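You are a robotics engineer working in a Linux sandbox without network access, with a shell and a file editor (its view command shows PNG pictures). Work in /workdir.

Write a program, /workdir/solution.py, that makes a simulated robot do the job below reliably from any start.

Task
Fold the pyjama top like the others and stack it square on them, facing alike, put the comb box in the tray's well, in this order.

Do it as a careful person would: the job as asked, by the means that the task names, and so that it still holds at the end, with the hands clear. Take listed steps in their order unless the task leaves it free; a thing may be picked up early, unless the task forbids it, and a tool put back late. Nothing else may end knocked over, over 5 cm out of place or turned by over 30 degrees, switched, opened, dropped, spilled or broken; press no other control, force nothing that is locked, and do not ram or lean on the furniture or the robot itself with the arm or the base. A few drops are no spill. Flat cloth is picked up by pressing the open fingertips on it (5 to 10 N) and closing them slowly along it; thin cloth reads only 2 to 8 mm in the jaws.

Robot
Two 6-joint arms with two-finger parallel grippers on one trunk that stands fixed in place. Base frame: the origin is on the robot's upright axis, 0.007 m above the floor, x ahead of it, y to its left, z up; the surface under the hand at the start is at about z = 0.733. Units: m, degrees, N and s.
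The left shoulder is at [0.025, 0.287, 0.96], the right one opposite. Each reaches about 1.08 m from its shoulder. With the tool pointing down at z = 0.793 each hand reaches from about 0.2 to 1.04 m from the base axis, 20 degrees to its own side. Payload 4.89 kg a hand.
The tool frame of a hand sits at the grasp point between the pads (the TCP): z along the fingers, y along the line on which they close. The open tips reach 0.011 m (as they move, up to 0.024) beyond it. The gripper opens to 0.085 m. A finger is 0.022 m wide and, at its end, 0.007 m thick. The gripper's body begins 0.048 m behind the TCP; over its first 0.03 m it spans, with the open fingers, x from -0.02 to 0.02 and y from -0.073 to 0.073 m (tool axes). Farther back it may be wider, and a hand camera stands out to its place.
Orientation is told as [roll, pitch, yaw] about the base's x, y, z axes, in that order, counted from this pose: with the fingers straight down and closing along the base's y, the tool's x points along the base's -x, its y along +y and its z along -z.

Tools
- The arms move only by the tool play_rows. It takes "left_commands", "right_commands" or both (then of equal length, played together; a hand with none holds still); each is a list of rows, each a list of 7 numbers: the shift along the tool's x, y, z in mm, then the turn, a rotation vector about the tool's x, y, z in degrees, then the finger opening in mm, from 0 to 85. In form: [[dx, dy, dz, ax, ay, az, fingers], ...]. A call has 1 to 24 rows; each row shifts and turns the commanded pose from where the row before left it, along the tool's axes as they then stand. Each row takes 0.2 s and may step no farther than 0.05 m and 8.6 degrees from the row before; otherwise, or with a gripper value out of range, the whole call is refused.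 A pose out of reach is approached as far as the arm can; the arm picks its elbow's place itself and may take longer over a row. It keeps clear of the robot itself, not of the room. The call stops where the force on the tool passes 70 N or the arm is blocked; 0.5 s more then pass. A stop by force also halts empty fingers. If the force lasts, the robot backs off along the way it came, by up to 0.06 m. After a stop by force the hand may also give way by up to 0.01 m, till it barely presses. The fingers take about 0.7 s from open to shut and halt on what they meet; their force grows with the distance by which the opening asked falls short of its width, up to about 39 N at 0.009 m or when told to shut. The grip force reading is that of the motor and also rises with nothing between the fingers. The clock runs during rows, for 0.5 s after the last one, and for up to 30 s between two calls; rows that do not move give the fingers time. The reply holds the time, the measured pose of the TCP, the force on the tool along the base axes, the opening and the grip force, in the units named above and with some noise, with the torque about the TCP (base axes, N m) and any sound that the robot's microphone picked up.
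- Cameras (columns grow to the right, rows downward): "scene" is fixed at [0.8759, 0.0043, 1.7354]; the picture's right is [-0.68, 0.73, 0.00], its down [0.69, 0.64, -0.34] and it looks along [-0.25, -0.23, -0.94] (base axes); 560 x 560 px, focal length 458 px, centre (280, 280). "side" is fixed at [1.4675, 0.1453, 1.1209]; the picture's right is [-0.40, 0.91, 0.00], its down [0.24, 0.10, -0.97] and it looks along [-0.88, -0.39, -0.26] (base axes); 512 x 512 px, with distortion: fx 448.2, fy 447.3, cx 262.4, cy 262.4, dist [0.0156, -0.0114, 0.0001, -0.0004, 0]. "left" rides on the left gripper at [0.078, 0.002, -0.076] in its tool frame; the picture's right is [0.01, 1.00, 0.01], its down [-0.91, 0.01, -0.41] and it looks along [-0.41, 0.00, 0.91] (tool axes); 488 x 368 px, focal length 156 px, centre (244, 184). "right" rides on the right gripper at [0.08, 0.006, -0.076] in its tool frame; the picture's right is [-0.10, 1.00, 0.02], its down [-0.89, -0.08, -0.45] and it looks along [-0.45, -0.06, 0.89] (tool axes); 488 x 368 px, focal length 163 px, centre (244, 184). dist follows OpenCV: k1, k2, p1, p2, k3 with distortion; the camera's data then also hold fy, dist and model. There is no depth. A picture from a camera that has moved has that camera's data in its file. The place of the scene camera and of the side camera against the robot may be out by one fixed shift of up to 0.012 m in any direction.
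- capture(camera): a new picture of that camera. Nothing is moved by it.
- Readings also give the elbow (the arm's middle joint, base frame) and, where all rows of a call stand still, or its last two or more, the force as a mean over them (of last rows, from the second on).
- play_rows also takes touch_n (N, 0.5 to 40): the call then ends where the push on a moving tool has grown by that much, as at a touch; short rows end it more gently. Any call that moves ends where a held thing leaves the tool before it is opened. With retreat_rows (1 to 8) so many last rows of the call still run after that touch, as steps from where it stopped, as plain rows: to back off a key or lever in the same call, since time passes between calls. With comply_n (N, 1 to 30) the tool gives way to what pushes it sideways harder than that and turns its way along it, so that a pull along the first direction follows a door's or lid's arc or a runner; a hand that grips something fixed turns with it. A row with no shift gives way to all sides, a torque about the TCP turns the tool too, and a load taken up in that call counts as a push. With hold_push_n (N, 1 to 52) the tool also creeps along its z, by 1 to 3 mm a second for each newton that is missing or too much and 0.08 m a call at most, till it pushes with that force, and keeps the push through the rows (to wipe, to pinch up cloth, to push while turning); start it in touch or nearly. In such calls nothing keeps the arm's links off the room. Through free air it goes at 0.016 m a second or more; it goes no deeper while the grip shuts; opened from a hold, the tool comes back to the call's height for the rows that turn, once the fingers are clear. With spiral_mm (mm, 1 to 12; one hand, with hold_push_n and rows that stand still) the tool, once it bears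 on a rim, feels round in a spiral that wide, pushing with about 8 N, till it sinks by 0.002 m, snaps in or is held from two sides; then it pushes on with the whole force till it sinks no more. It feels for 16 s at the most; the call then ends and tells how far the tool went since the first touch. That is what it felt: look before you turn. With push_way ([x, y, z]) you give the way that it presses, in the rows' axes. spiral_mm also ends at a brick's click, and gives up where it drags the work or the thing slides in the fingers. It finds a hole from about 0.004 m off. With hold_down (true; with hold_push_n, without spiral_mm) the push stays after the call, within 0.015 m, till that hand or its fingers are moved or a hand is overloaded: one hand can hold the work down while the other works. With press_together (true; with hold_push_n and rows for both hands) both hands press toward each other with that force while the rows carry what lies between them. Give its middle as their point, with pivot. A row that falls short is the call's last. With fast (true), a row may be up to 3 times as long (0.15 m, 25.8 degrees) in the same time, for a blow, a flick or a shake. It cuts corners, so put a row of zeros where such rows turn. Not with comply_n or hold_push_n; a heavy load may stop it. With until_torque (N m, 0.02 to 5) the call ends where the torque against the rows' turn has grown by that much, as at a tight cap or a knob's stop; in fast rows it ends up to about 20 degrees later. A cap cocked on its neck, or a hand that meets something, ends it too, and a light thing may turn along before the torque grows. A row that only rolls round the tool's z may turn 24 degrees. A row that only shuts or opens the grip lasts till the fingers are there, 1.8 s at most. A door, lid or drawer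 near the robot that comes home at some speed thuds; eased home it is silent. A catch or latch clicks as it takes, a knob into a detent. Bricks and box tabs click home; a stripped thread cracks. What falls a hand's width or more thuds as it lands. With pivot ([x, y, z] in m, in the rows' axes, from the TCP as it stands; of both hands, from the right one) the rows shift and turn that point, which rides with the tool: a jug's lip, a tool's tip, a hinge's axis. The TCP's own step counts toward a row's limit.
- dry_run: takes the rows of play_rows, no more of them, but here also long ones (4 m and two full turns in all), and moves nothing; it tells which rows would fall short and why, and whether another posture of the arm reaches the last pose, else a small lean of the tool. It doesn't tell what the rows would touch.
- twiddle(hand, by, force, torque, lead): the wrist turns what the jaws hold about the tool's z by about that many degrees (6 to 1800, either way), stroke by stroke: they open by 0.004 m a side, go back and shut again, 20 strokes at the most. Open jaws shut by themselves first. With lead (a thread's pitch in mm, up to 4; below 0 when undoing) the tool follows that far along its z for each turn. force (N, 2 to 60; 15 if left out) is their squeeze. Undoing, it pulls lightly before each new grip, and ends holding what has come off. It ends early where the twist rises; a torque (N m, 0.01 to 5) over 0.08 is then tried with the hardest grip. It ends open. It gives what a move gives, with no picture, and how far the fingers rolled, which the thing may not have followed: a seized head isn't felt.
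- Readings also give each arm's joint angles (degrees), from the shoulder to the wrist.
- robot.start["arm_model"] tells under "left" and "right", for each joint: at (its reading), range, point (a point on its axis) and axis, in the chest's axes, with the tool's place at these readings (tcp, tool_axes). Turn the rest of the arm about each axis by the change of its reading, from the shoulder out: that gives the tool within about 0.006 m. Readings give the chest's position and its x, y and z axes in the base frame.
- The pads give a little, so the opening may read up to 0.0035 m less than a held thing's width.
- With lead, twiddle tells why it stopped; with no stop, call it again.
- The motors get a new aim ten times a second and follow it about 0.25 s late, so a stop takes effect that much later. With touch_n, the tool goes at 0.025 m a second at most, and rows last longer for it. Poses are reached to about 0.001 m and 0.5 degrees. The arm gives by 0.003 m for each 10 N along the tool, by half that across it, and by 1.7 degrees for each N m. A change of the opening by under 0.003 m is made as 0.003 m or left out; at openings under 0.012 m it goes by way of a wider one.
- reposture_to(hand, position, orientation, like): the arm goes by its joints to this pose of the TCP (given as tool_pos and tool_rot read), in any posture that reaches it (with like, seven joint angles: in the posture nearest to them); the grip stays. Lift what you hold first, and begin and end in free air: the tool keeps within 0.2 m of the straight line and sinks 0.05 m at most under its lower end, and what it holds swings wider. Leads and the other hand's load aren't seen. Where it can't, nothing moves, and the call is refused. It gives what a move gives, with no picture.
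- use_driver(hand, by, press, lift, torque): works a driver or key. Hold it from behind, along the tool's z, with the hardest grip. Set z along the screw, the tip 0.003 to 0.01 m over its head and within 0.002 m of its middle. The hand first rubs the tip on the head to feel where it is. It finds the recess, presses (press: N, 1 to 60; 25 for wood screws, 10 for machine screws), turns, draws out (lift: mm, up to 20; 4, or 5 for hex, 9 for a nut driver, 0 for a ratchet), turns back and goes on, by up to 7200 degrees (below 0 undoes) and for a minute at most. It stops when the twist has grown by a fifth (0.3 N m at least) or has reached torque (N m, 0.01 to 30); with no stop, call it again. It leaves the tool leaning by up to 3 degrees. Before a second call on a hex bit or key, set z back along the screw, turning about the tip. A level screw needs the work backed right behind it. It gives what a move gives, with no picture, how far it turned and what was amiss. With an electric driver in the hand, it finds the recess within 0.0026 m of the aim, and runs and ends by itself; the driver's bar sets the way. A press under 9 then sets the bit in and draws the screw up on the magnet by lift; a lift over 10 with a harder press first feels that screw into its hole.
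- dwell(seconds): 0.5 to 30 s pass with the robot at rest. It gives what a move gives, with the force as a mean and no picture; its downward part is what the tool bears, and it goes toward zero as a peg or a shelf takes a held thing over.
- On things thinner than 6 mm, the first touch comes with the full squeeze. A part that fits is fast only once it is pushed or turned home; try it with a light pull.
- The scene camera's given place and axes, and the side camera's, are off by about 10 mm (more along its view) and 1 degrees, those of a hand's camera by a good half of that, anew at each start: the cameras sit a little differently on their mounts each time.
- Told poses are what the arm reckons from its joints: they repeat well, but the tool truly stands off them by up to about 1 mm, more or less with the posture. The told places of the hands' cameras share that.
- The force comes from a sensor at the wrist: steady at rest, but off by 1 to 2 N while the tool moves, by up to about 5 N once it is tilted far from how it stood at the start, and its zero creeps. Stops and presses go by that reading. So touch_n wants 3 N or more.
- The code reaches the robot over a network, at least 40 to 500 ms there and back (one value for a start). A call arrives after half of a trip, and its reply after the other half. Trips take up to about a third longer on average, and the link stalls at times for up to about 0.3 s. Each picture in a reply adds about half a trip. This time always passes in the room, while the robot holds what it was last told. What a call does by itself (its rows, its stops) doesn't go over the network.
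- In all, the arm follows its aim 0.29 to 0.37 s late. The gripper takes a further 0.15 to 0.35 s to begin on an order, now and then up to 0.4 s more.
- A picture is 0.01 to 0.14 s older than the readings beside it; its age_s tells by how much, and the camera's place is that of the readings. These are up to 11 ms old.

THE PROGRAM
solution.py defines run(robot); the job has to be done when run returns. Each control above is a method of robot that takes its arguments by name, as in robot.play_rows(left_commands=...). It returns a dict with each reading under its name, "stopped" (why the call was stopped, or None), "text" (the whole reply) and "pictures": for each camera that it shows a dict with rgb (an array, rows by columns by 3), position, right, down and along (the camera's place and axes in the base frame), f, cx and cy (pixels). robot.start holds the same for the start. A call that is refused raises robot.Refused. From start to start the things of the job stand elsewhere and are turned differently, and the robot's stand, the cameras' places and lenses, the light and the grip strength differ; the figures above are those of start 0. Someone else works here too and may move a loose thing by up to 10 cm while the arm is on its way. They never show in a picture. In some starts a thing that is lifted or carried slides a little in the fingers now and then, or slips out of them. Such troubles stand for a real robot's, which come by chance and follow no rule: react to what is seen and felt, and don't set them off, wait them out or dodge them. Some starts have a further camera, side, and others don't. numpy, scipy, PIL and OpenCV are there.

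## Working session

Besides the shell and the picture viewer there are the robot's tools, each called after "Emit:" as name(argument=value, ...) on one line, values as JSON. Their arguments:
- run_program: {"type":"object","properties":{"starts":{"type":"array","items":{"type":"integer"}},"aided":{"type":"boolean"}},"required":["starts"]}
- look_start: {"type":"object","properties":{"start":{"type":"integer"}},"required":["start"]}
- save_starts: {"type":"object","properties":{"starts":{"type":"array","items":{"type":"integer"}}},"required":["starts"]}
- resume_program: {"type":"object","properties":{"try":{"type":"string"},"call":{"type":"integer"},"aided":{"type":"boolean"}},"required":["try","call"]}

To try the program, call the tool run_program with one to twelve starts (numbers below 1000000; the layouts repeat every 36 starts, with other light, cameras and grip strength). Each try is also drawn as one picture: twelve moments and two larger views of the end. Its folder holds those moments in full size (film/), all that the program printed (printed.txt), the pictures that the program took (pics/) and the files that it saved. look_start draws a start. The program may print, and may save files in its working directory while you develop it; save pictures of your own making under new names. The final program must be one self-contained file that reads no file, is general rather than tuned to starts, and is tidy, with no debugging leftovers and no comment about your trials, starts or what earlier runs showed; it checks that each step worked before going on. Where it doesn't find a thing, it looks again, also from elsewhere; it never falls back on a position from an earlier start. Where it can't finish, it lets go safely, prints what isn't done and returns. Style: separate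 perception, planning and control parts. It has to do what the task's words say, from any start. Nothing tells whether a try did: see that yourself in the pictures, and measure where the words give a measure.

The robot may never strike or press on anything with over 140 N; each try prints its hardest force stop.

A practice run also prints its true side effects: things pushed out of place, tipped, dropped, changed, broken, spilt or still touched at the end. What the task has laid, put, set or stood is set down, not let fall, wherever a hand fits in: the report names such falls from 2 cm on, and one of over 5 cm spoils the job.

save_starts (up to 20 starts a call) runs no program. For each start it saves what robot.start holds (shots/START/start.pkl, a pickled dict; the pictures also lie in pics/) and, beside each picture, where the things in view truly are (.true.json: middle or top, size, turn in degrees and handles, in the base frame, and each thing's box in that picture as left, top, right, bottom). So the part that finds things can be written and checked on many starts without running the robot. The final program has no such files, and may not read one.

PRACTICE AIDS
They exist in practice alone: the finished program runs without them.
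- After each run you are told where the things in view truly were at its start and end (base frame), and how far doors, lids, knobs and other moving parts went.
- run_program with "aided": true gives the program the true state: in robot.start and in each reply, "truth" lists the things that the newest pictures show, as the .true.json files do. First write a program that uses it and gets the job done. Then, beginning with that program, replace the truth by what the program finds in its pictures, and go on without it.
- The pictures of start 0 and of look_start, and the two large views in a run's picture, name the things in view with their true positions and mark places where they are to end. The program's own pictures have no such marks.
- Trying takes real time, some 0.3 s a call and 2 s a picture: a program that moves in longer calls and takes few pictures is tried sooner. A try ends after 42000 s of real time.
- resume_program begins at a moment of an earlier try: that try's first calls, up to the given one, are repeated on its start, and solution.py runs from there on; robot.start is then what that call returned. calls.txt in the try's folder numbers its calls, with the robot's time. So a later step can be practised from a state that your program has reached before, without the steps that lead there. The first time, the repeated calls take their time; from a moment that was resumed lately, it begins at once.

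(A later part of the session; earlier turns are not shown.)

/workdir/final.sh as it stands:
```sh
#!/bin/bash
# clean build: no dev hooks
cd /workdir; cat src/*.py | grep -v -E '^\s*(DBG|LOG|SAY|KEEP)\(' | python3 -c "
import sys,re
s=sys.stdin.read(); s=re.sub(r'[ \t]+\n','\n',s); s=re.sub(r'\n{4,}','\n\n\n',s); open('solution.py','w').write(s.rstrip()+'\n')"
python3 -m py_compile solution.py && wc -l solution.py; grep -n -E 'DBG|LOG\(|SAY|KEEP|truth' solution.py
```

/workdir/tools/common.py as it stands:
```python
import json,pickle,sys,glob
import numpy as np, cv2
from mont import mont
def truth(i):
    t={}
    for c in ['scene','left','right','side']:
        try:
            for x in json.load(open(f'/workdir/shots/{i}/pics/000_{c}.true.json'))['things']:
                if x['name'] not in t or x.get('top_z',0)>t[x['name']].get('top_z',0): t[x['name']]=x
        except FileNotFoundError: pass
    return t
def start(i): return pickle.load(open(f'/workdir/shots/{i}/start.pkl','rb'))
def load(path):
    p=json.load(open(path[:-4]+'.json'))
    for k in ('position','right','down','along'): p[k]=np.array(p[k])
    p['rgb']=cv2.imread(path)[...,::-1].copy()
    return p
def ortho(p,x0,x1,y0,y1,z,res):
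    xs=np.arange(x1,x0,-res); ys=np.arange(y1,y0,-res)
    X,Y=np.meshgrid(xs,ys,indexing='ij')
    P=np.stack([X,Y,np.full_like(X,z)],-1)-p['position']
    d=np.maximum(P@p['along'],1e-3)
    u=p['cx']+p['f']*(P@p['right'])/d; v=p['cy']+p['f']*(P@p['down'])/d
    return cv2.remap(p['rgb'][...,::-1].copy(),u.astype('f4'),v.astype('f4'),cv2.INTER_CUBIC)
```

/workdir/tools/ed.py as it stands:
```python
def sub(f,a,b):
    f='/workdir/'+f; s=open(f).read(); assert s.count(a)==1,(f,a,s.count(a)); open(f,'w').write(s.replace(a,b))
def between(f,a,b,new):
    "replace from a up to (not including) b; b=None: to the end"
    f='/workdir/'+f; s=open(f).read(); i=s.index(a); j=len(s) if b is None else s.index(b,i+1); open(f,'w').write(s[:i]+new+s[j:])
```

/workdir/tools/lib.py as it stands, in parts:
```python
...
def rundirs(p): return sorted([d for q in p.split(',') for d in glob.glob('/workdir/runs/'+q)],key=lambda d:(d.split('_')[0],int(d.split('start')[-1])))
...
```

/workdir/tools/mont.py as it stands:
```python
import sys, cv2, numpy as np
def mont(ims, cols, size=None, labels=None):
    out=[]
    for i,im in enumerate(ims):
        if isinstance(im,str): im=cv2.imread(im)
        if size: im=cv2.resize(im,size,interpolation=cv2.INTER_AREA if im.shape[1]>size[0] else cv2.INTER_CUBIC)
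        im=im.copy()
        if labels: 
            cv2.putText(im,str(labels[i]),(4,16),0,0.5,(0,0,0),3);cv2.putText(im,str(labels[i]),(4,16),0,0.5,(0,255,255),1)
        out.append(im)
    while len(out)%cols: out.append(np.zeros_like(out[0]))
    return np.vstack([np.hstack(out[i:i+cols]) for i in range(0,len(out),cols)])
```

```bash
cd /workdir && cat src/42_room.py src/44_spread.py
```

```text
# =====================================================================================
# Planning: grips, and places to lay the cloth
# =====================================================================================

@dataclass
class Hold:
    """Where one or two hands hold the cloth: side by side on a frame's second axis, over a level at height z."""
    frame: Frame
    width: float
    z: float
    height: float
    twists: dict

    @classmethod
    def of(cls, aims, reach, z):
        tips = np.array([aims[hand].tips for hand in HANDS if hand in aims])
        angle = wrap(bearing(tips[0] - tips[-1]) - 90) if len(tips) == 2 else 0.0
        return cls(Frame(tips.mean(0)[:2], angle), length(tips[0] - tips[-1]), z, tips.mean(0)[2] - z,
                   {hand: reach[hand].yaw(aim) - angle for hand, aim in aims.items()})

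    @property
    def hands(self):
        return list(self.twists)

    def spot(self, hand):
        return np.array([0.0, self.width / 2 if hand == "left" else -self.width / 2])

    def tips(self, hand):
        return at(self.frame.place(self.spot(hand)), self.z + self.height)

    def yaw(self, hand):
        return self.twists[hand] + (self.frame.angle if self.width else 0.0)

    def toward(self, other, part):
        mix = lambda a, b: a + (b - a) * part
        return Hold(Frame(mix(self.frame.origin, other.frame.origin), mix(self.frame.angle, other.frame.angle)),
                    mix(self.width, other.width), mix(self.z, other.z), mix(self.height, other.height),
                    {hand: mix(twist, other.twists[hand]) for hand, twist in self.twists.items()})


@dataclass
class Pinch:
    """An aim that has the open fingertips at the cloth's edge, the direction from the outer finger to the inner,
    and the hand's shift while they shut."""
    aim: Aim
    inward: np.ndarray
    shift: np.ndarray
    cost: float


@dataclass
class Drape:
    """How held cloth will lie in its hold's frame, and the bearings that this frame may have.

    The next grips are spots to be in reach then: (hand, spot, reach, weight). The next hold's bearing differs by turn.
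    """
    outline: np.ndarray
    next_grips: tuple = ()
    turn: float = 0.0
    face_up: object = None
    angles: range = range(-70, 51, 5)

    @property
    def depth(self):
        """How far the cloth reaches from the hands: away from the robot if positive."""
        return max(np.asarray(self.outline)[:, 0], key=abs)

    def turned_over(self):
        return Drape(np.multiply(self.outline, (-1, 1)),
                     [(hand, np.multiply(spot, (-1, 1)), *rest) for hand, spot, *rest in self.next_grips],
                     -self.turn, None if self.face_up is None else not self.face_up, self.angles)


@dataclass
class Laying:
    """The holds on the way down to where hanging cloth is laid as a drape, and the hands' lean."""
    cost: float
    holds: list
    lean: float
    drape: Drape


class Planner:
    """Chooses poses that the arms reach and that keep clear of the table, the tray and each other."""

    LOW_REACH, HIGH_REACH = 1.04, 1.068

    def __init__(self, reach, table, tray, box=None):
        self.reach, self.table, self.tray, self.box = reach, table, tray, box

    def things(self):
        return [thing for thing in (self.tray.rim, self.tray.pile, self.box) if thing]

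    def room(self, places):
        """How far these places are from the table's edges and from the things on it."""
        return np.min([-self.table.outside(places)] + [thing.outside(places) for thing in self.things()], axis=0)

    def distance(self, hand, places):
        return length(np.asarray(places)[..., :2] - self.reach[hand].base[:2])

    def clear(self, hand, aim, opening=0.03):
        """Whether the arm reaches this pose with no more than its fingertips on the table."""
        if self.reach[hand].slack(aim.pos, aim.axes[:, 2]) < 0.012:
            return False
        middles, radii = self.reach[hand].body(aim, opening)
        gaps = [np.hypot(np.maximum(thing.outside(middles), 0), np.maximum(middles[:, 2] - thing.z - 0.003, 0)) - radii
                for thing in self.things()]
        return min(np.min(gaps), np.min((middles[:, 2] - radii)[4:] - self.table.z)) > 0.003

    def gap(self, aims):
        """How much more room there is between the two arms than they need."""
        (one, r1), (other, r2) = (self.reach[hand].body(aims[hand]) for hand in HANDS)
        return np.min(length(one[:, None] - other) - r1[:, None] - r2) - 0.034

    def stances(self, hand, grip, off, lean, opening=30, slant=0):
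        """The pinches, either way round, that close so many degrees off a grip's direction.

        The hand leans along the cloth's edge, and slants toward the cloth with its outer finger on the table.
        """
        reach, closing = self.reach[hand], heading(bearing(grip.outward) + off)
        inward, half = -closing * np.cos(np.radians(off)), heading(slant) * opening / 2000
        tilt = turn_about(at(across(closing)), slant) @ turn_about(at(closing), lean)
        spot = at(grip.place + (0.005 - half[0]) * grip.outward, self.table.z + 1.25 * half[1])
        shift = at(half[0] * inward, -half[1])
        for sign in (1, -1):
            aim = Aim.tips_at(spot, tilt @ tool_axes(-UP, sign * at(closing)), opening)
            roll = abs(reach.roll(aim.pos, aim.axes))
            if (roll < reach.ROLL_LIMIT and reach.slack(aim.pos + shift, aim.axes[:, 2]) > 0.005
                    and self.clear(hand, aim, opening / 1000)):
                yield Pinch(aim, inward, shift, (abs(off) + abs(lean) + 0.1 * roll) / 100)

    def pinches(self, hand, grip, skew=90):
        """The most upright pinches at a grip that close at most skew degrees off its direction."""
        stances = sorted(product(range(-skew, skew + 1, 15), range(-45, 46, 5)),
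                         key=lambda stance: abs(stance[0]) + 0.8 * abs(stance[1]))
        for stance in stances if self.distance(hand, grip.place) < 1.07 else ():
            if found := sorted(self.stances(hand, grip, *stance), key=lambda pinch: pinch.cost):
                return found
        return []

    def above(self, hand, aim, height=0.09):
        """The pose from which to come down on an aim: straight over it, or as little nearer as reach needs."""
        reach = self.reach[hand]
        short = max(0.0, 0.012 - reach.slack(aim.pos + height * UP, aim.axes[:, 2]))
        return aim.shifted(at(-1.3 * short * reach.outward(aim.pos), height), aim.opening)

    def roomy(self, hand, aim):
        """Whether the hand can come straight down on this aim."""
        return self.reach[hand].slack(aim.pos + 0.03 * UP, aim.axes[:, 2]) > 0.012

    def passable(self, legs):
        return (all(self.reach[hand].slack(aim.pos, aim.axes[:, 2]) > 0.005
                    for leg in legs for hand, aim in leg.items())
                and all(self.gap(leg) > 0 for leg in legs if len(leg) == 2))

    def route(self, holds, lean=0.0, step=0.044):
        """The legs that carry cloth through these holds. The hands lean outward by at least this, more when high."""
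        dense = [holds[0]]
        for old, new in zip(holds, holds[1:]):
            far = max(length(new.tips(hand) - old.tips(hand)) for hand in old.hands)
            dense += [old.toward(new, part) for part in np.linspace(0, 1, 2 + int(far / step))[1:]]
        legs = [{} for _ in dense]
        for hand in holds[0].hands:
            reach, steps = self.reach[hand], np.arange(len(dense))
            leans = [max(reach.least_lean(hold.tips(hand)), min(50.0, lean + 110 * hold.height)) for hold in dense]
            leans = np.max(leans - 140 * step * np.abs(steps[:, None] - steps), axis=1)
            for leg, hold, wanted in zip(legs, dense, leans):
                leg[hand] = reach.holding(hold.tips(hand), min(wanted, 40 + 300 * hold.height), hold.yaw(hand))
        return legs

    def lifts(self, low, high):
        """Routes from a pinch up to where the cloth hangs clear, beginning with those that go up first."""
        for (early, late), lean in product(((0, 0.4), (0.3, 0.8), (0.6, 1.0)), (0.0, 32.0)):
            between = [replace(low.toward(high, part), height=height) for part, height in ((early, 0.2), (late, 0.42))]
            yield self.route([low, *between, high], lean, 0.08)[1:]

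    def way_down(self, hold, height):
        """The legs that take a load clear of the tray and lower it to this height where the table has most room."""
        places = Grid(hold.frame.origin, 0.8, 0.02).places().reshape(-1, 2)
        tips = {hand: places + hold.tips(hand)[:2] - hold.frame.origin for hand in hold.hands}
        worth = np.min([(self.room(tips[hand]), 1.08 - self.distance(hand, tips[hand])) for hand in tips], axis=(0, 1))
        best = places[np.argmax(worth - 0.2 * length(places - hold.frame.origin))]
        crosses = self.tray.rim.outside(np.linspace(hold.frame.origin, best)).min() < 0.08
        raised = replace(hold, height=max(hold.height, (0.06 + 9 * height) * crosses))
        over = replace(raised, frame=Frame(best, hold.frame.angle))
        return self.route([hold, raised, over, replace(over, height=height)])[1:]

    def _places(self, hold, drape, angle):
        """The cheapest frames of one bearing in which to lay a drape, each with its cost and its run-up."""
        origins = Grid(self.table.centre, self.table.size, 0.012, self.table.angle).places().reshape(-1, 2)
        frame = Frame(origins[length(origins) < 1.12][:, None], angle)
        for hand in hold.hands:
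            end = frame.place([hold.spot(hand)])[:, 0]
            frame = Frame(frame.origin[(self.room(end) > 0.03) & (self.distance(hand, end) < self.LOW_REACH)], angle)
        runs = drape.depth + np.sign(drape.depth) * np.linspace(0.03, -0.12, 11)
        within = np.all([self.distance(hand, frame.place(hold.spot(hand) + np.outer(runs, (1, 0)))) < self.HIGH_REACH
                         for hand in hold.hands], axis=0)
        run = np.where(within.any(1), runs[within.argmax(1)], 0.0)
        cost = np.exp((0.012 - self.room(frame.place(dotted(drape.outline, 0.07)))).clip(None, 0.2) / 0.012).sum(1)
        cost += ((runs[0] - run) / 0.07) ** 2 + 0.3 * self.distance("left", frame.place([(drape.depth / 2, 0)]))[:, 0]
        cost += (wrap(angle + drape.turn) / 50) ** 2 if hold.width else 0.0
        for hand, spot, reach, weight in drape.next_grips:
            cost += weight * np.logaddexp(0, (self.distance(hand, frame.place([spot]))[:, 0] - reach) / 0.03)
        return [(cost[i], Frame(frame.origin[i, 0], angle), run[i], drape) for i in np.argsort(cost)[:12:5]]

    def lay(self, hold, drapes):
        """The best way to lay hanging cloth as one of these drapes, if there is any."""
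        places = [place for drape in drapes for angle in drape.angles for place in self._places(hold, drape, angle)]
        for (cost, frame, run, drape), lean in product(sorted(places, key=lambda place: place[0])[:40], (0.0, 32.0)):
            depth = abs(drape.depth)
            path = ((abs(run), depth + 0.04), (abs(run) - 0.05, depth - 0.03), (0.13, 0.11), (0.02, 0.035), (0, 0.015))
            way = np.sign(drape.depth)
            holds = [replace(hold, frame=Frame(frame.place((way * ahead, 0.0)), frame.angle), height=height)
                     for ahead, height in path]
            if self.passable(self.route(holds, lean, 0.06)):
                return Laying(cost, holds, lean, drape)
        return None

    def tray_within(self, spot, reach, packet):
        """The tray, slid as little as brings a spot of it within this reach of the left arm, or as room allows."""
        rim, choices = self.tray.rim, []
        outline, centres = dotted(rim.corners(), 0.03), Grid(rim.centre, 0.415, 0.01).places().reshape(-1, 1, 2)
        for angle in rim.angle + np.arange(-20, 21, 5):
            moved = Frame(centres, angle).place(rim.local(np.vstack([outline, spot])))
            rooms = [-self.table.outside(moved) - 0.01, packet.outside(moved) - 0.06,
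                     (self.box or packet).outside(moved) - 0.02]
            cramped = -np.min(rooms, axis=(0, 2)).clip(None, 0)
            too_far = (self.distance("left", moved[:, -1]) - reach).clip(0)
            cost = length(moved[:, :-1] - outline).max(1) + 5 * too_far + 30 * cramped
            choices.append((cost.min(), self.tray.moved(centres[np.argmin(cost), 0], angle)))
        return min(choices, key=lambda choice: choice[0])[1]

    def tray_aims(self, hand, goal):
        """The aims at which a hand has the tray by the well's outer wall, as it stands and as it is to stand."""
        reach, choices = self.reach[hand], []
        for lean, side in product(range(-30, 31, 10), (1, -1)):
            aims = [Aim.tips_at(at(rim.place((0.0025 - rim.size[0] / 2, 0.03)), self.table.z + FLOOR_HEIGHT + 0.003),
                                turn_about(at(rim.axes[0]), lean) @ tool_axes(-UP, side * at(rim.axes[0])))
                    for rim in (self.tray.rim, goal.rim)]
            roll = max(abs(reach.roll(aim.pos, aim.axes)) for aim in aims)
            if roll < reach.ROLL_LIMIT and all(self.roomy(hand, aim) for aim in aims):
                choices.append((abs(lean) + 0.05 * roll, aims))
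        return min(choices, key=lambda choice: choice[0], default=(0, None))[1]

    def box_aims(self, hand, box):
        """The aims at which a hand takes the box by its long sides, and then has it standing in the well."""
        reach, well, choices = self.reach[hand], self.tray.well, []
        for lean, slant, end, way in product(range(-30, 31, 10), range(-20, 21, 10), (0, 180), (-90, 90)):
            aims = []
            for centre, angle, z, tilt in ((box.centre, box.angle + end, self.table.z, slant),
                                           (well.centre, well.angle + way, self.table.z + FLOOR_HEIGHT, 0)):
                along, closing = at(heading(np.array([angle, angle + 90])))
                axes = turn_about(along, tilt) @ turn_about(closing, lean) @ tool_axes(-UP, closing)
                aims.append(Aim.tips_at(at(centre, z + 0.003 + 0.03 * np.sin(np.radians(abs(slant)))), axes))
            rolls = [abs(reach.roll(aim.pos, aim.axes)) for aim in aims]
            if max(rolls) < reach.ROLL_LIMIT and all(self.roomy(hand, aim) for aim in aims):
                choices.append((abs(lean) + 4 * abs(slant) + 0.1 * rolls[0] + 0.3 * rolls[1], aims))
        return min(choices, key=lambda choice: choice[0], default=(0, None))[1]

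    def box_route(self, hand, take, put):
        """The legs that carry the box to the well: low and round the pile, or high where it has to pass over it."""
        well = self.tray.well
        beside = take.shifted(at(-well.local(take.tips)[0] * heading(well.angle)))
        way = np.vstack([np.linspace(a.tips, b.tips) for a, b in ((take, beside), (beside, put))])
        if (self.tray.rim.outside(beside.tips) > 0 and self.tray.pile.outside(way).min() > 0.045
                and self.passable([{hand: beside}])):
            return [{hand: self.above(hand, aim, 0.036)} for aim in (take, Aim.tips_at(beside.tips, put.axes), put)]
        return [{hand: self.above(hand, aim, 0.12)} for aim in (take, put)]

    def viewpoint(self, hand, place, distance, roll=0.0):
        """The aim that has a hand's camera look down on a place from this far, as steeply as reach allows."""
        reach, target = self.reach[hand], at(place, self.table.z)
        for lean in range(-10, 60, 5):
            axes = reach.leaning(target, lean, roll)
            aim = Aim(target - axes @ (0.078 - 0.17 * distance, 0, distance - 0.076), axes, 85)
            if reach.slack(aim.pos, axes[:, 2]) > 0.02:
                break
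        return aim

    def rest(self, hand):
        """A pose out of the way, on the hand's own side."""
        reach = self.reach[hand]
        point = at(reach.base[:2] + (0.52, 0.08 * np.sign(reach.base[1])), self.table.z + 0.28)
        return Aim(point, reach.leaning(point, 10))


# =====================================================================================
# Planning: from a heap to a flat top, face down
# =====================================================================================

@dataclass
class Hanging:
    """One go at spreading the top: pinch it, let it hang with the hands twisted thus, lay it as one of the drapes."""
    name: str
    pinches: dict
    drapes: list = None
    twists: dict = None

    def drapes_for(self, width):
        """How the top may lie; where that is unknown, guesses from how far apart the hands come."""
        depth = 0.28 if width > 0.38 else 0.36
        half = [(0, width / 2), (depth / 2, 0.19), (depth, 0.13)]
        guess = Drape(half + [(x, -y) for x, y in half[::-1]],
                      [("right", (0.25, -0.05), 0.98, 0.5), ("right", (0, -width / 2), 0.95, 0.5)])
        return self.drapes or [guess, guess.turned_over()]


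class Spreader:
    """Chooses where to take the top next. Laid by its shoulders it lies smooth; other holds bring those to light."""

    ROPE = Drape([(0, 0), (0.25, 0.1), (0.4, 0.08), (0.45, 0), (0.4, -0.08), (0.25, -0.1)],
                 [("right", (0.43, 0), 0.85, 1.0), ("left", (0, 0), 0.87, 1.0)], angles=range(-150, -19, 10))
    LEGIBLE, FLAT = 0.36, 0.9

    def __init__(self, planner):
        self.planner = planner
        self.tried, self.failed = [], []

    def rope(self, shape):
        """Hang the top from one of its tips."""
        tips = shape.tips()
        first = (self.tried.count("rope") // 2 + len(self.failed)) % max(len(tips), 1)
        for hand, tip in product(HANDS, tips[first:] + tips[:first]):
            if self.planner.room(tip.place) > 0.01 and (pinches := self.planner.pinches(hand, tip)):
                return Hanging("rope", {hand: pinches[0]}, [self.ROPE])
        return None

    def _two_hands(self, name, shape, left, right, drapes=None):
        """The hanging from two grips, with the pads turned into the plane of the cloth; None if out of reach."""
        frame = Frame((left.place + right.place) / 2, wrap(bearing(left.place - right.place) - 90))
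        if abs(frame.angle) > 105:
            return None
        clothward = frame.angle + (0 if frame.local(shape.centre)[0] > 0 else 180)
        choices = []
        for pair in product(self.planner.pinches("left", left), self.planner.pinches("right", right)):
            aims = {hand: pinch.aim for hand, pinch in zip(HANDS, pair)}
            if self.planner.passable([aims, {hand: self.planner.above(hand, aim) for hand, aim in aims.items()}]):
                twists = {hand: self.planner.reach[hand].yaw(pinch.aim) - frame.angle
                          + wrap(clothward - bearing(pinch.inward)) * (length(pinch.inward) > 0.6)
                          for hand, pinch in zip(HANDS, pair)}
                cost = abs(twists["left"]) + abs(twists["right"] - 60) + 0.1 * twists["left"]
                choices.append((cost, Hanging(name, dict(zip(HANDS, pair)), drapes, twists)))
        return min(choices, key=lambda choice: choice[0], default=(0, None))[1]

    def by_tips(self, shape):
        """Take two sharp tips that lie far apart, but not the same sort of pair time after time."""
        worth = lambda a, b: length(a.place - b.place) + min(a.sharpness, b.sharpness, 80) / 800
        pairs = sorted(combinations(shape.tips(), 2), key=lambda pair: -worth(*pair))
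        longest = length(pairs[0][0].place - pairs[0][1].place) if pairs else 0.0
        if self.tried[-1:] == ["tips"]:
            pairs = [pair for pair in pairs if length(pair[0].place - pair[1].place) < 0.85 * longest]
        for pair in pairs:
            for left, right in (pair, pair[::-1]):
                if length(left.place - right.place) > 0.22 and (hanging := self._two_hands("tips", shape, left, right)):
                    return hanging
        return None

    @staticmethod
    def _drapes(name, spots, face_up):
        """How the top may come to lie when the left and the right hand hold it at these spots of its pattern."""
        frame = Frame((spots[0] + spots[1]) / 2, bearing(spots[0] - spots[1]) - 90)
        beyond = np.sign(frame.local(Pattern.MIDDLE)[0])
        laid = lambda spot: frame.local(spot) * (beyond, 1) - (0.02, 0)
        pair = lambda spot: [laid(spot * (1, side)) for side in ((1, -1) if face_up else (-1, 1))]
        outline = cv2.convexHull(laid(Pattern.OUTLINE).astype(np.float32))[:, 0]
        if name == "last":
            wanted = [("left", place, 0.96, 0.5) for place in pair(Pattern.WAIST) + pair(Pattern.SLEEVE)]
            return [Drape(outline, wanted + [("right", laid(Pattern.MIDDLE), 1.02, 0.7)], face_up=False)]
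        if face_up is None:
            places = sorted(pair(Pattern.SHOULDER if name == "hem" else Pattern.HEM), key=lambda place: -place[1])
            drape = Drape(outline, [(hand, place, 0.98, 0.7) for hand, place in zip(HANDS, places)])
        else:
            drape = Drape(outline, [(hand, place, 0.98, 0.7) for hand, place in zip(HANDS, pair(Pattern.SHOULDER))],
                          beyond * wrap(180 * (not face_up) - frame.angle), face_up ^ bool(beyond < 0))
        return [drape, drape.turned_over()]

    def by_spots(self, lie, face_up, name, spots):
        """The hanging from two spots of the pattern, and the way to lay it down."""
        grips = [lie.shoulder(spot) if name in ("shoulders", "last") else lie.corner(spot) for spot in spots]
        if not all(grips) or length(grips[0].place - grips[1].place) < 0.17:
            return None, None
        hanging = self._two_hands(name, lie.shape, *grips, self._drapes(name, spots, face_up))
        if not hanging:
            return None, None
        hold = Hold(lie.frame, length(spots[0] - spots[1]) - 0.02, self.planner.table.z, 0.0, hanging.twists)
        return hanging, self.planner.lay(hold, hanging.drapes)

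    def by_pattern(self, lie, face_up):
        """Take the two known spots that lead soonest to the last hold: by the shoulders, the front toward the robot."""
        choices = []
        for side in (1, -1):
            hem, sleeve, shoulder = (spot * (1, side) for spot in (Pattern.HEM, Pattern.SLEEVE, Pattern.SHOULDER))
            holds = [("hem", 1.4, (hem, hem * (1, -1))), ("sleeves", 2.3, (sleeve, sleeve * (1, -1))),
                     ("side", 2.4, (sleeve, hem)), ("side", 2.4, (hem, sleeve))]
            if lie.shows_collar():
                name, goes = ("last", 0.0) if face_up == (side > 0) else ("shoulders", 1.3)
                holds.append((name, goes, (shoulder, shoulder * (1, -1))))
            for name, goes, spots in holds:
                if self.failed.count(name) > 1 or (self.tried[-1:] == [name] and lie.score < self.FLAT):
                    continue
                hanging, laying = self.by_spots(lie, face_up, name, spots)
                if laying:
                    askew = abs(wrap(laying.holds[-1].frame.angle + laying.drape.turn))
                    DBG(name, side, goes, laying.cost, askew)
                    choices.append((goes + max(askew - 65, 0) / 40 + 0.6 * np.log1p(laying.cost)
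                                    + 0.6 * self.tried[-3:].count(name), hanging))
        return min(choices, key=lambda choice: choice[0], default=(0, None))[1]

    def choose(self, lie, face_up):
        hanging = self.by_pattern(lie, face_up) if lie.score > self.LEGIBLE else None
        if not hanging and lie.shape.area > 0.038 and self.tried[-3:] != ["tips"] * 3 and len(self.failed) < 3:
            hanging = self.by_tips(lie.shape)
        hanging = hanging or self.rope(lie.shape)
        self.tried.append(hanging.name if hanging else "nothing")
        return hanging
```

```bash
cd /workdir/tools && python3 -c "
from ed import *
sub('src/80_job.py','drift - 0.005','drift - 0.009')" && cd .. && ./final.sh && diff solution.py final_v1.py; cp solution.py final_v2.py
```

```text
2013 solution.py
```

Emit:
run_program(starts=[217,218,219,221,224,227,229,236,238,243,244,247])

```text
start 217: the program ran to its end; ended at 438 s after 229 calls; force stops 0; side effects: none; picture: runs/032_start217/film.png
truly, at the start (base frame, m): blue pyjama top middle [0.809, -0.013, 0.765], its own corners (two of the hem, then the upper outer ends) [[0.91, 0.005, 0.734], [0.819, 0.022, 0.732], [0.753, 0.069, 0.735], [0.829, -0.112, 0.732]], the middle of its top edge [0.71, -0.038, 0.741], 23% lying open; comb box middle [0.834, -0.575, 0.74], turned -104.0 degrees; tray's well top [0.699, -0.317, 0.736], turned -92.0 degrees; bamboo tray middle [0.828, -0.321, 0.741], turned -92.0 degrees; folded pyjama top middle [0.86, -0.321, 0.765]; folded pyjama top middle [0.863, -0.323, 0.746]
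truly, at the end (base frame, m): blue pyjama top middle [0.849, -0.318, 0.789], its own corners (two of the hem, then the upper outer ends) [[0.926, -0.328, 0.79], [0.932, -0.34, 0.786], [0.878, -0.285, 0.796], [0.87, -0.356, 0.783]], the middle of its top edge [0.942, -0.321, 0.79], 24% lying open; comb box middle [0.699, -0.319, 0.745], turned -92.0 degrees; tray's well top [0.699, -0.319, 0.736], turned -92.0 degrees; bamboo tray middle [0.828, -0.323, 0.741], turned -92.0 degrees; folded pyjama top middle [0.857, -0.322, 0.763]; folded pyjama top middle [0.862, -0.325, 0.745]
Trying again: the cloth slipped out.

start 218: the program ran to its end; ended at 700 s after 308 calls; force stops 0; side effects: none; picture: runs/032_start218/film.png
truly, at the start (base frame, m): blue pyjama top middle [0.793, 0.105, 0.762], its own corners (two of the hem, then the upper outer ends) [[0.705, 0.119, 0.732], [0.743, 0.079, 0.732], [0.854, 0.147, 0.732], [0.707, 0.177, 0.732]], the middle of its top edge [0.807, 0.185, 0.738], 23% lying open; comb box middle [0.867, -0.437, 0.74], turned -111.0 degrees; tray's well top [0.828, -0.105, 0.735], turned -132.0 degrees
truly, at the end (base frame, m): blue pyjama top middle [0.941, -0.211, 0.784], its own corners (two of the hem, then the upper outer ends) [[1.031, -0.269, 0.778], [0.989, -0.302, 0.783], [0.988, -0.202, 0.788], [0.907, -0.212, 0.779]], the middle of its top edge [1.01, -0.263, 0.789], 29% lying open; comb box middle [0.83, -0.104, 0.745], turned -132.0 degrees; tray's well top [0.828, -0.105, 0.735], turned -132.0 degrees
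Trying again: the top is badly folded: a part sticks out.

start 219: the program ran to its end; ended at 644 s after 295 calls; force stops 0; side effects: none; picture: runs/032_start219/film.png
truly, at the start (base frame, m): blue pyjama top middle [0.872, 0.066, 0.774], its own corners (two of the hem, then the upper outer ends) [[0.973, 0.078, 0.743], [0.884, 0.1, 0.741], [0.82, 0.151, 0.744], [0.886, -0.034, 0.741]], the middle of its top edge [0.772, 0.046, 0.75], 23% lying open; comb box middle [0.857, -0.499, 0.749], turned -85.0 degrees; tray's well top [0.767, -0.202, 0.745], turned -118.0 degrees; folded pyjama top middle [0.917, -0.28, 0.774]; bamboo tray middle [0.886, -0.266, 0.75], turned -118.0 degrees; folded pyjama top middle [0.918, -0.284, 0.754]
truly, at the end (base frame, m): blue pyjama top middle [0.907, -0.278, 0.795], its own corners (two of the hem, then the upper outer ends) [[0.993, -0.326, 0.793], [0.973, -0.348, 0.796], [0.945, -0.238, 0.797], [0.885, -0.316, 0.792]], the middle of its top edge [0.989, -0.312, 0.798], 27% lying open; comb box middle [0.766, -0.207, 0.754], turned 62.0 degrees; tray's well top [0.766, -0.203, 0.745], turned -118.0 degrees

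start 221: the program ran to its end; ended at 372 s after 199 calls; force stops 0; side effects: none; picture: runs/032_start221/film.png
truly, at the start (base frame, m): blue pyjama top middle [0.751, -0.108, 0.767], its own corners (two of the hem, then the upper outer ends) [[0.794, -0.021, 0.748], [0.708, -0.119, 0.757], [0.692, -0.069, 0.774], [0.765, -0.17, 0.743]], the middle of its top edge [0.636, -0.157, 0.752], 21% lying open; comb box middle [0.729, -0.665, 0.751], turned -112.0 degrees; tray's well top [0.647, -0.368, 0.747], turned -102.0 degrees; bamboo tray middle [0.776, -0.397, 0.752], turned -102.0 degrees; folded pyjama top middle [0.808, -0.402, 0.776]; folded pyjama top middle [0.811, -0.405, 0.756]
truly, at the end (base frame, m): blue pyjama top middle [0.793, -0.392, 0.798], its own corners (two of the hem, then the upper outer ends) [[0.888, -0.404, 0.791], [0.873, -0.41, 0.8], [0.818, -0.35, 0.806], [0.762, -0.398, 0.797]], the middle of its top edge [0.89, -0.394, 0.8], 25% lying open; comb box middle [0.65, -0.369, 0.756], turned 78.0 degrees; tray's well top [0.649, -0.368, 0.747], turned -102.0 degrees; folded pyjama top middle [0.801, -0.398, 0.773]; bamboo tray middle [0.778, -0.395, 0.752], turned -102.0 degrees; folded pyjama top middle [0.809, -0.402, 0.755]

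start 224: the program ran to its end; ended at 585 s after 277 calls; force stops 0; side effects: none; picture: runs/032_start224/film.png
truly, at the start (base frame, m): blue pyjama top middle [0.772, 0.084, 0.778], its own corners (two of the hem, then the upper outer ends) [[0.794, 0.128, 0.748], [0.743, 0.091, 0.748], [0.674, 0.058, 0.747], [0.858, 0.065, 0.747]], the middle of its top edge [0.746, -0.03, 0.756], 22% lying open; comb box middle [0.903, -0.519, 0.755], turned -81.0 degrees; tray's well top [0.716, -0.184, 0.752], turned -86.0 degrees
truly, at the end (base frame, m): blue pyjama top middle [0.87, -0.166, 0.801], its own corners (two of the hem, then the upper outer ends) [[0.964, -0.144, 0.793], [0.947, -0.179, 0.799], [0.892, -0.139, 0.804], [0.888, -0.167, 0.795]], the middle of its top edge [0.963, -0.155, 0.803], 27% lying open; comb box middle [0.713, -0.185, 0.761], turned 94.0 degrees; tray's well top [0.714, -0.184, 0.752], turned -86.0 degrees
truly, parts that move: blue welcome box right front ear turns from 90 (shut) to 0 (open) degrees: -0 at the start, -0 to -0 on the way, -0 at the end; blue welcome box front wall turns from 90 (shut) to 0 (open) degrees: 0 at the start, 0 to 0 on the way, 0 at the end; blue welcome box left front ear turns from 90 (shut) to 0 (open) degrees: -0 at the start, -0 to -0 on the way, -0 at the end

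start 227: the program ran to its end; ended at 520 s after 283 calls; force stops 0; side effects: none; picture: runs/032_start227/film.png
truly, at the start (base frame, m): blue pyjama top middle [0.774, -0.117, 0.774], its own corners (two of the hem, then the upper outer ends) [[0.717, -0.186, 0.748], [0.775, -0.142, 0.747], [0.84, -0.186, 0.746], [0.719, -0.066, 0.746]], the middle of its top edge [0.866, -0.069, 0.759], 21% lying open; comb box middle [0.717, -0.652, 0.754], turned -77.0 degrees; tray's well top [0.712, -0.378, 0.75], turned -108.0 degrees; folded pyjama top middle [0.861, -0.424, 0.779]; bamboo tray middle [0.832, -0.417, 0.755], turned -108.0 degrees; folded pyjama top middle [0.863, -0.428, 0.759]
truly, at the end (base frame, m): blue pyjama top middle [0.849, -0.424, 0.803], its own corners (two of the hem, then the upper outer ends) [[0.938, -0.452, 0.793], [0.913, -0.486, 0.807], [0.872, -0.397, 0.811], [0.827, -0.416, 0.794]], the middle of its top edge [0.936, -0.456, 0.824], 25% lying open; comb box middle [0.711, -0.379, 0.758], turned 71.0 degrees; tray's well top [0.713, -0.377, 0.75], turned -109.0 degrees; bamboo tray middle [0.832, -0.416, 0.755], turned -109.0 degrees; folded pyjama top middle [0.859, -0.424, 0.777]; folded pyjama top middle [0.862, -0.428, 0.759]
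Trying again: the top is badly folded: its collar is off the middle.

start 229: the program ran to its end; ended at 855 s after 410 calls; force stops 0; side effects: none; picture: runs/032_start229/film.png
truly, at the start (base frame, m): blue pyjama top middle [0.804, 0.183, 0.775], its own corners (two of the hem, then the upper outer ends) [[0.855, 0.254, 0.746], [0.798, 0.195, 0.746], [0.754, 0.242, 0.746], [0.872, 0.152, 0.746]], the middle of its top edge [0.719, 0.1, 0.757], 20% lying open; comb box middle [0.977, -0.392, 0.753], turned -58.0 degrees; tray's well top [0.811, -0.104, 0.75], turned -88.0 degrees
truly, at the end (base frame, m): blue pyjama top middle [0.973, -0.095, 0.799], its own corners (two of the hem, then the upper outer ends) [[1.076, -0.071, 0.795], [1.07, -0.14, 0.799], [0.988, -0.05, 0.804], [0.985, -0.113, 0.793]], the middle of its top edge [1.063, -0.08, 0.804], 29% lying open; comb box middle [0.814, -0.102, 0.759], turned 93.0 degrees; tray's well top [0.813, -0.102, 0.75], turned -87.0 degrees
Trying again: a pose was out of reach.
Trying again: a pose was out of reach.
Trying again: the fingers missed the comb box.

start 236: the program ran to its end; ended at 704 s after 337 calls; force stops 0; side effects: none; picture: runs/032_start236/film.png
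truly, at the start (base frame, m): blue pyjama top middle [0.78, 0.194, 0.778], its own corners (two of the hem, then the upper outer ends) [[0.689, 0.149, 0.748], [0.78, 0.158, 0.746], [0.857, 0.131, 0.748], [0.733, 0.283, 0.745]], the middle of its top edge [0.868, 0.246, 0.755], 23% lying open; comb box middle [0.963, -0.351, 0.754], turned -65.0 degrees; tray's well top [0.755, -0.06, 0.749], turned -86.0 degrees; bamboo tray middle [0.882, -0.052, 0.754], turned -86.0 degrees; folded pyjama top middle [0.913, -0.048, 0.778]; folded pyjama top middle [0.916, -0.051, 0.759]
truly, at the end (base frame, m): blue pyjama top middle [0.905, -0.048, 0.8], its own corners (two of the hem, then the upper outer ends) [[1.006, -0.022, 0.799], [1.02, -0.051, 0.789], [0.905, -0.007, 0.815], [0.885, -0.054, 0.798]], the middle of its top edge [0.986, -0.051, 0.806], 27% lying open; comb box middle [0.754, -0.064, 0.759], turned 94.0 degrees; tray's well top [0.754, -0.061, 0.749], turned -86.0 degrees
Trying again: the top is badly folded: a part sticks out.
Trying again: a pose was out of reach.

start 238: the program ran to its end; ended at 349 s after 179 calls; force stops 0; side effects: none; picture: runs/032_start238/film.png
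truly, at the start (base frame, m): blue pyjama top middle [0.876, 0.088, 0.781], its own corners (two of the hem, then the upper outer ends) [[0.976, 0.102, 0.75], [0.887, 0.122, 0.748], [0.822, 0.171, 0.751], [0.892, -0.012, 0.748]], the middle of its top edge [0.775, 0.066, 0.758], 23% lying open; comb box middle [0.847, -0.541, 0.756], turned -68.0 degrees; tray's well top [0.778, -0.259, 0.752], turned -98.0 degrees; folded pyjama top middle [0.933, -0.28, 0.781]; bamboo tray middle [0.902, -0.278, 0.756], turned -98.0 degrees; folded pyjama top middle [0.935, -0.283, 0.761]
truly, at the end (base frame, m): blue pyjama top middle [0.92, -0.277, 0.804], its own corners (two of the hem, then the upper outer ends) [[1.009, -0.276, 0.795], [0.985, -0.306, 0.81], [0.939, -0.237, 0.804], [0.932, -0.295, 0.8]], the middle of its top edge [1.017, -0.291, 0.797], 25% lying open; comb box middle [0.778, -0.26, 0.761], turned 81.0 degrees; tray's well top [0.778, -0.259, 0.752], turned -99.0 degrees

start 243: the program ran to its end; ended at 993 s after 451 calls; force stops 0; side effects: none; picture: runs/032_start243/film.png
truly, at the start (base frame, m): blue pyjama top middle [0.817, 0.108, 0.772], its own corners (two of the hem, then the upper outer ends) [[0.975, 0.153, 0.752], [0.764, 0.111, 0.75], [0.715, 0.169, 0.751], [0.872, 0.029, 0.75]], the middle of its top edge [0.707, 0.069, 0.763], 29% lying open; comb box middle [0.882, -0.48, 0.759], turned -120.0 degrees; tray's well top [0.802, -0.073, 0.755], turned -137.0 degrees; folded pyjama top middle [0.914, -0.188, 0.783]; bamboo tray middle [0.891, -0.166, 0.76], turned -137.0 degrees; folded pyjama top middle [0.914, -0.192, 0.764]
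truly, at the end (base frame, m): blue pyjama top middle [0.899, -0.185, 0.804], its own corners (two of the hem, then the upper outer ends) [[0.966, -0.253, 0.8], [0.953, -0.27, 0.804], [0.902, -0.184, 0.807], [0.873, -0.181, 0.796]], the middle of its top edge [0.967, -0.245, 0.804], 27% lying open; comb box middle [0.804, -0.072, 0.764], turned -137.0 degrees; tray's well top [0.803, -0.073, 0.755], turned -137.0 degrees
Trying again: the cloth slipped out.
Trying again: the cloth slipped out.
Trying again: the cloth slipped out.
Trying again: the cloth slipped out.
Trying again: the top would not lie flat.

start 244: the program ran to its end; ended at 340 s after 173 calls; force stops 0; side effects: none; picture: runs/032_start244/film.png
truly, at the start (base frame, m): blue pyjama top middle [0.762, 0.269, 0.764], its own corners (two of the hem, then the upper outer ends) [[0.765, 0.389, 0.737], [0.778, 0.265, 0.76], [0.703, 0.302, 0.753], [0.813, 0.232, 0.735]], the middle of its top edge [0.667, 0.204, 0.744], 20% lying open; comb box middle [0.94, -0.233, 0.743], turned -43.0 degrees; tray's well top [0.786, -0.002, 0.739], turned -91.0 degrees
truly, at the end (base frame, m): blue pyjama top middle [0.942, 0.0, 0.788], its own corners (two of the hem, then the upper outer ends) [[1.04, 0.011, 0.773], [1.043, -0.01, 0.777], [0.963, 0.047, 0.793], [0.904, -0.017, 0.785]], the middle of its top edge [1.035, 0.004, 0.787], 25% lying open; comb box middle [0.785, 0.0, 0.748], turned 89.0 degrees; tray's well top [0.786, -0.002, 0.739], turned -91.0 degrees

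start 247: the program ran to its end; ended at 329 s after 161 calls; force stops 0; side effects: none; picture: runs/032_start247/film.png
truly, at the start (base frame, m): blue pyjama top middle [0.749, 0.293, 0.77], its own corners (two of the hem, then the upper outer ends) [[0.836, 0.347, 0.739], [0.746, 0.329, 0.737], [0.666, 0.347, 0.74], [0.805, 0.209, 0.737]], the middle of its top edge [0.667, 0.232, 0.746], 23% lying open; comb box middle [0.963, -0.288, 0.744], turned -75.0 degrees; tray's well top [0.717, -0.004, 0.741], turned -87.0 degrees; bamboo tray middle [0.854, 0.004, 0.746], turned -87.0 degrees; folded pyjama top middle [0.887, 0.008, 0.77]; folded pyjama top middle [0.89, 0.006, 0.75]
truly, at the end (base frame, m): blue pyjama top middle [0.881, 0.015, 0.79], its own corners (two of the hem, then the upper outer ends) [[0.98, 0.029, 0.791], [0.971, 0.017, 0.793], [0.887, 0.059, 0.793], [0.906, -0.026, 0.794]], the middle of its top edge [0.97, 0.025, 0.801], 26% lying open; comb box middle [0.716, 0.003, 0.749], turned -85.0 degrees; tray's well top [0.717, -0.004, 0.741], turned -87.0 degrees
```

Emit:
save_starts(starts=[217,218,219,221,224,227,229,236,238,243,244,247])

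```text
shots/217: start.pkl, pics/000_scene.true.json, pics/000_right.true.json, pics/000_left.true.json, pics/000_side.true.json
shots/218: start.pkl, pics/000_scene.true.json, pics/000_right.true.json, pics/000_left.true.json, pics/000_side.true.json
shots/219: start.pkl, pics/000_scene.true.json, pics/000_right.true.json, pics/000_left.true.json, pics/000_side.true.json
shots/221: start.pkl, pics/000_scene.true.json, pics/000_right.true.json, pics/000_left.true.json, pics/000_side.true.json
shots/224: start.pkl, pics/000_scene.true.json, pics/000_right.true.json, pics/000_left.true.json, pics/000_side.true.json
shots/227: start.pkl, pics/000_scene.true.json, pics/000_right.true.json, pics/000_left.true.json, pics/000_side.true.json
shots/229: start.pkl, pics/000_scene.true.json, pics/000_right.true.json, pics/000_left.true.json, pics/000_side.true.json
shots/236: start.pkl, pics/000_scene.true.json, pics/000_right.true.json, pics/000_left.true.json, pics/000_side.true.json
shots/238: start.pkl, pics/000_scene.true.json, pics/000_right.true.json, pics/000_left.true.json, pics/000_side.true.json
shots/243: start.pkl, pics/000_scene.true.json, pics/000_right.true.json, pics/000_left.true.json, pics/000_side.true.json
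shots/244: start.pkl, pics/000_scene.true.json, pics/000_right.true.json, pics/000_left.true.json, pics/000_side.true.json
shots/247: start.pkl, pics/000_scene.true.json, pics/000_right.true.json, pics/000_left.true.json, pics/000_side.true.json
```

```bash
cd /workdir && cat final.sh; grep -n "drift - " solution.py final_v1.py final_v2.py runs/030_start204/solution.py runs/032_start217/solution.py; ls -la final_v1.py final_v2.py solution.py; cd tools; python3 meas.py '032_*'
```

```text
#!/bin/bash
# clean build: no dev hooks
cd /workdir; cat src/*.py | grep -v -E '^\s*(DBG|LOG|SAY|KEEP)\(' | python3 -c "
import sys,re
s=sys.stdin.read(); s=re.sub(r'[ \t]+\n','\n',s); s=re.sub(r'\n{4,}','\n\n\n',s); open('solution.py','w').write(s.rstrip()+'\n')"
python3 -m py_compile solution.py && wc -l solution.py; grep -n -E 'DBG|LOG\(|SAY|KEEP|truth' solution.py
solution.py:1890:        stroke = self.folder.steered(replace(stroke, legs=stroke.legs[5:]), drift - 0.009)
final_v1.py:1890:        stroke = self.folder.steered(replace(stroke, legs=stroke.legs[5:]), drift - 0.005)
final_v2.py:1890:        stroke = self.folder.steered(replace(stroke, legs=stroke.legs[5:]), drift - 0.009)
runs/030_start204/solution.py:1890:        stroke = self.folder.steered(replace(stroke, legs=stroke.legs[5:]), drift - 0.005)
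runs/032_start217/solution.py:1890:        stroke = self.folder.steered(replace(stroke, legs=stroke.legs[5:]), drift - 0.009)
-rw-r--r-- 1 agent agent 102683 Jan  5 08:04 final_v1.py
-rw-r--r-- 1 agent agent 102683 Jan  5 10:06 final_v2.py
-rw-r--r-- 1 agent agent 102683 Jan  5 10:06 solution.py
 217 z 0.731 pile [188. 172.] dsize [ 2. -7.] off [-4.  2.] turn  -1.8 past edges [11.  9.  3. -1.] sticks 12 collar 6 (0.064)
 218 z 0.730 pile [189. 176.] dsize [ 9. 12.] off [0. 4.] turn   3.5 past edges [15.  5. 13.  3.] sticks 13 collar -6 (0.054)
 219 z 0.740 pile [189. 173.] dsize [8. 2.] off [0. 0.] turn  -2.1 past edges [12.  6.  3.  3.] sticks 7 collar 9 (0.048)
 221 z 0.742 pile [181. 166.] dsize [-2.  4.] off [-7.  5.] turn   5.6 past edges [ 0. 14. 12. -0.] sticks 6 collar -9 (0.050)
 224 z 0.746 pile [182. 153.] dsize [11. 16.] off [ 2. -2.] turn   3.2 past edges [10.  4. 15. 13.] sticks 7 collar 6 (0.058)
 227 z 0.745 pile [186. 170.] dsize [7. 6.] off [-1. -1.] turn  -3.9 past edges [6. 6. 4. 6.] sticks 3 collar 6 (0.054)
 229 z 0.745 pile [184. 167.] dsize [10. 13.] off [0. 1.] turn   0.1 past edges [15.  7. 12. 13.] sticks 10 collar 6 (0.053)
 236 z 0.744 pile [185. 169.] dsize [16. -3.] off [1. 2.] turn   1.1 past edges [20.  8.  3.  4.] sticks 11 collar -9 (0.048)
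 238 z 0.747 pile [180. 164.] dsize [ 2. -7.] off [-4. -1.] turn   1.1 past edges [ 7.  7.  2. -3.] sticks 10 collar 3 (0.053)
 243 z 0.749 pile [181. 168.] dsize [1. 2.] off [-4. -0.] turn  -0.8 past edges [0. 6. 5. 5.] sticks 4 collar 6 (0.044)
 244 z 0.734 pile [183. 168.] dsize [17.  1.] off [-12.   3.] turn   3.4 past edges [ 3. 21.  5. -1.] sticks 4 collar 0 (0.040)
 247 z 0.736 pile [182. 167.] dsize [17.  5.] off [1. 6.] turn   2.9 past edges [16.  8. 14. -3.] sticks 4 collar 3 (0.058)
```

View /workdir/view/a.png

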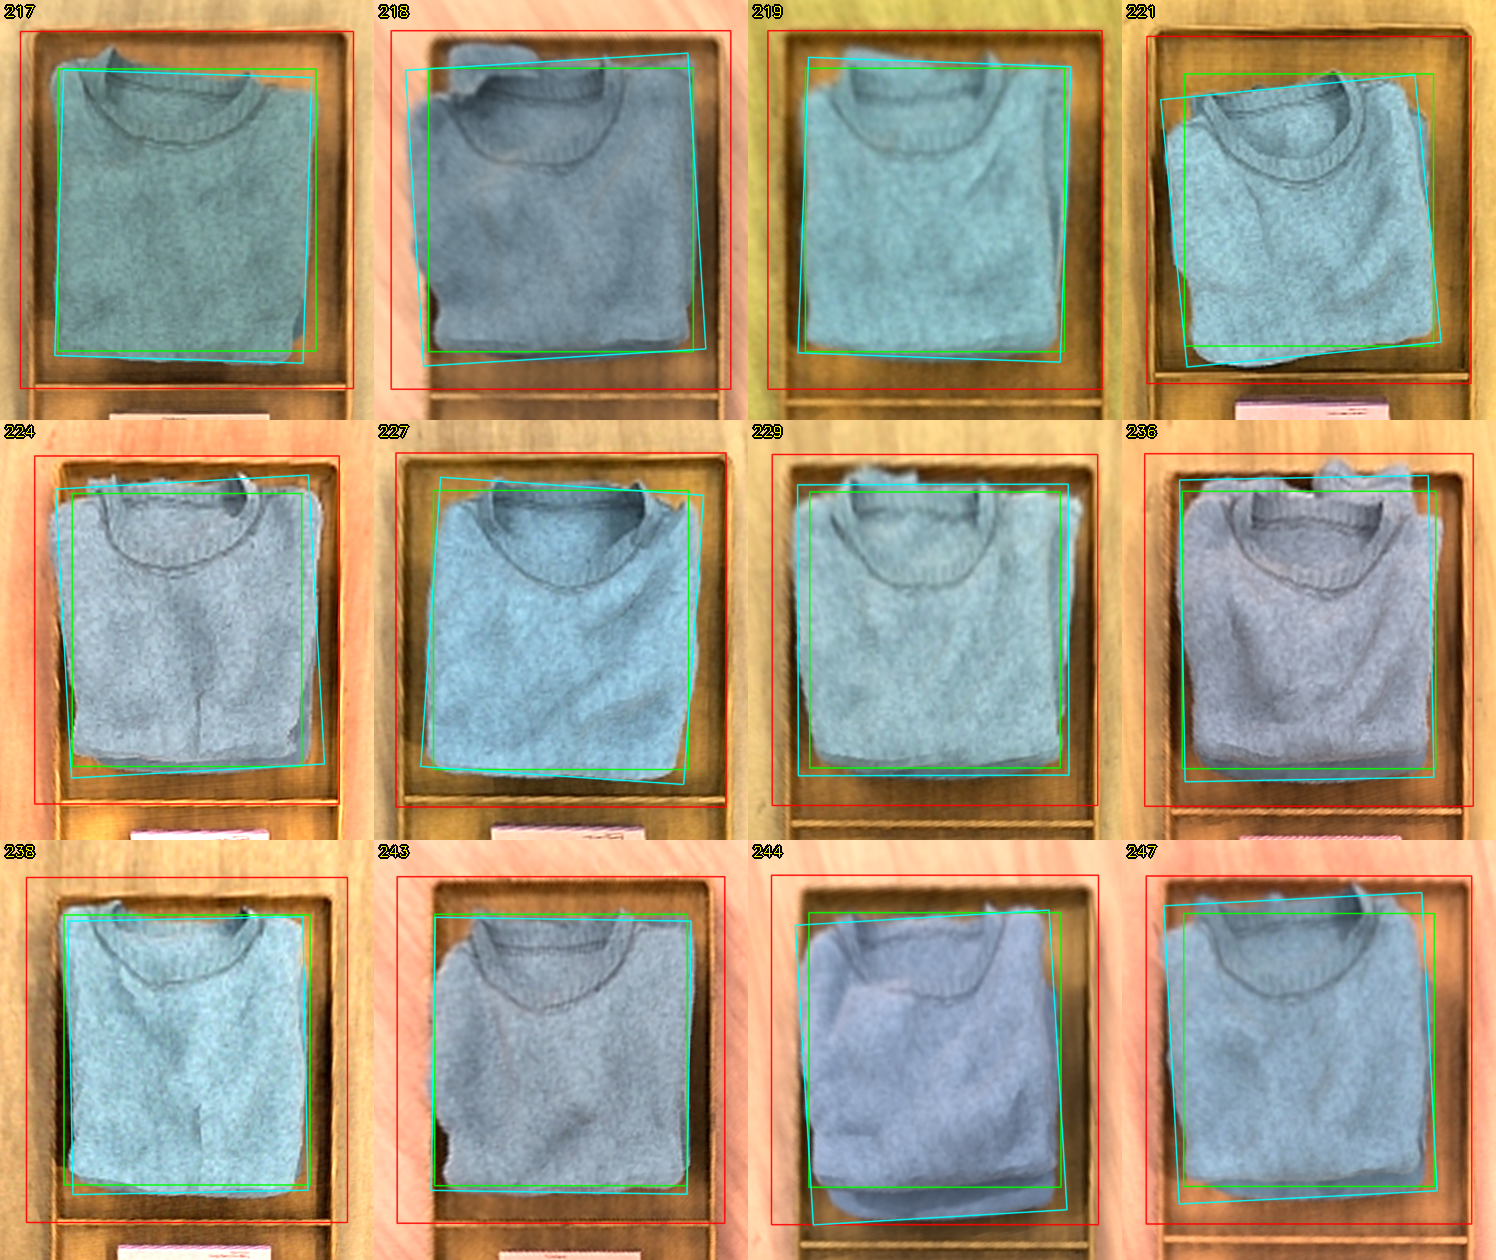

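```bash
cd /workdir/tools && python3 - <<'EOF'
from lib import *
ims=[];lab=[]
for d in rundirs('032_*'):
    im=cv2.imread(d+'/film.png'); ims.append(cv2.resize(im[600:1000,120:520],(370,370))); lab.append(d.split('start')[1])
cv2.imwrite('../view/a.png',mont(ims,4,None,lab))
EOF
python3 - <<'EOF'
import sys; sys.path.insert(0,'/workdir/tools')
from lib import *
from common import ortho
d='/workdir/runs/032_start243'
P=sorted(glob.glob(d+'/pics/*_left.png'),key=lambda f:int(os.path.basename(f).split('_')[0]))[5:]
ims=[];lab=[]
for f in P:
    p=load(f)
    if p['position'][2]<1.1: continue
    ims.append(ortho(p,.45,1.2,-.15,.65,.752,.004)); lab.append(os.path.basename(f).split('_')[0])
cv2.imwrite('/workdir/view/b.png',mont(ims,7,None,lab)); print(len(ims))
EOF
```

```text
31
```

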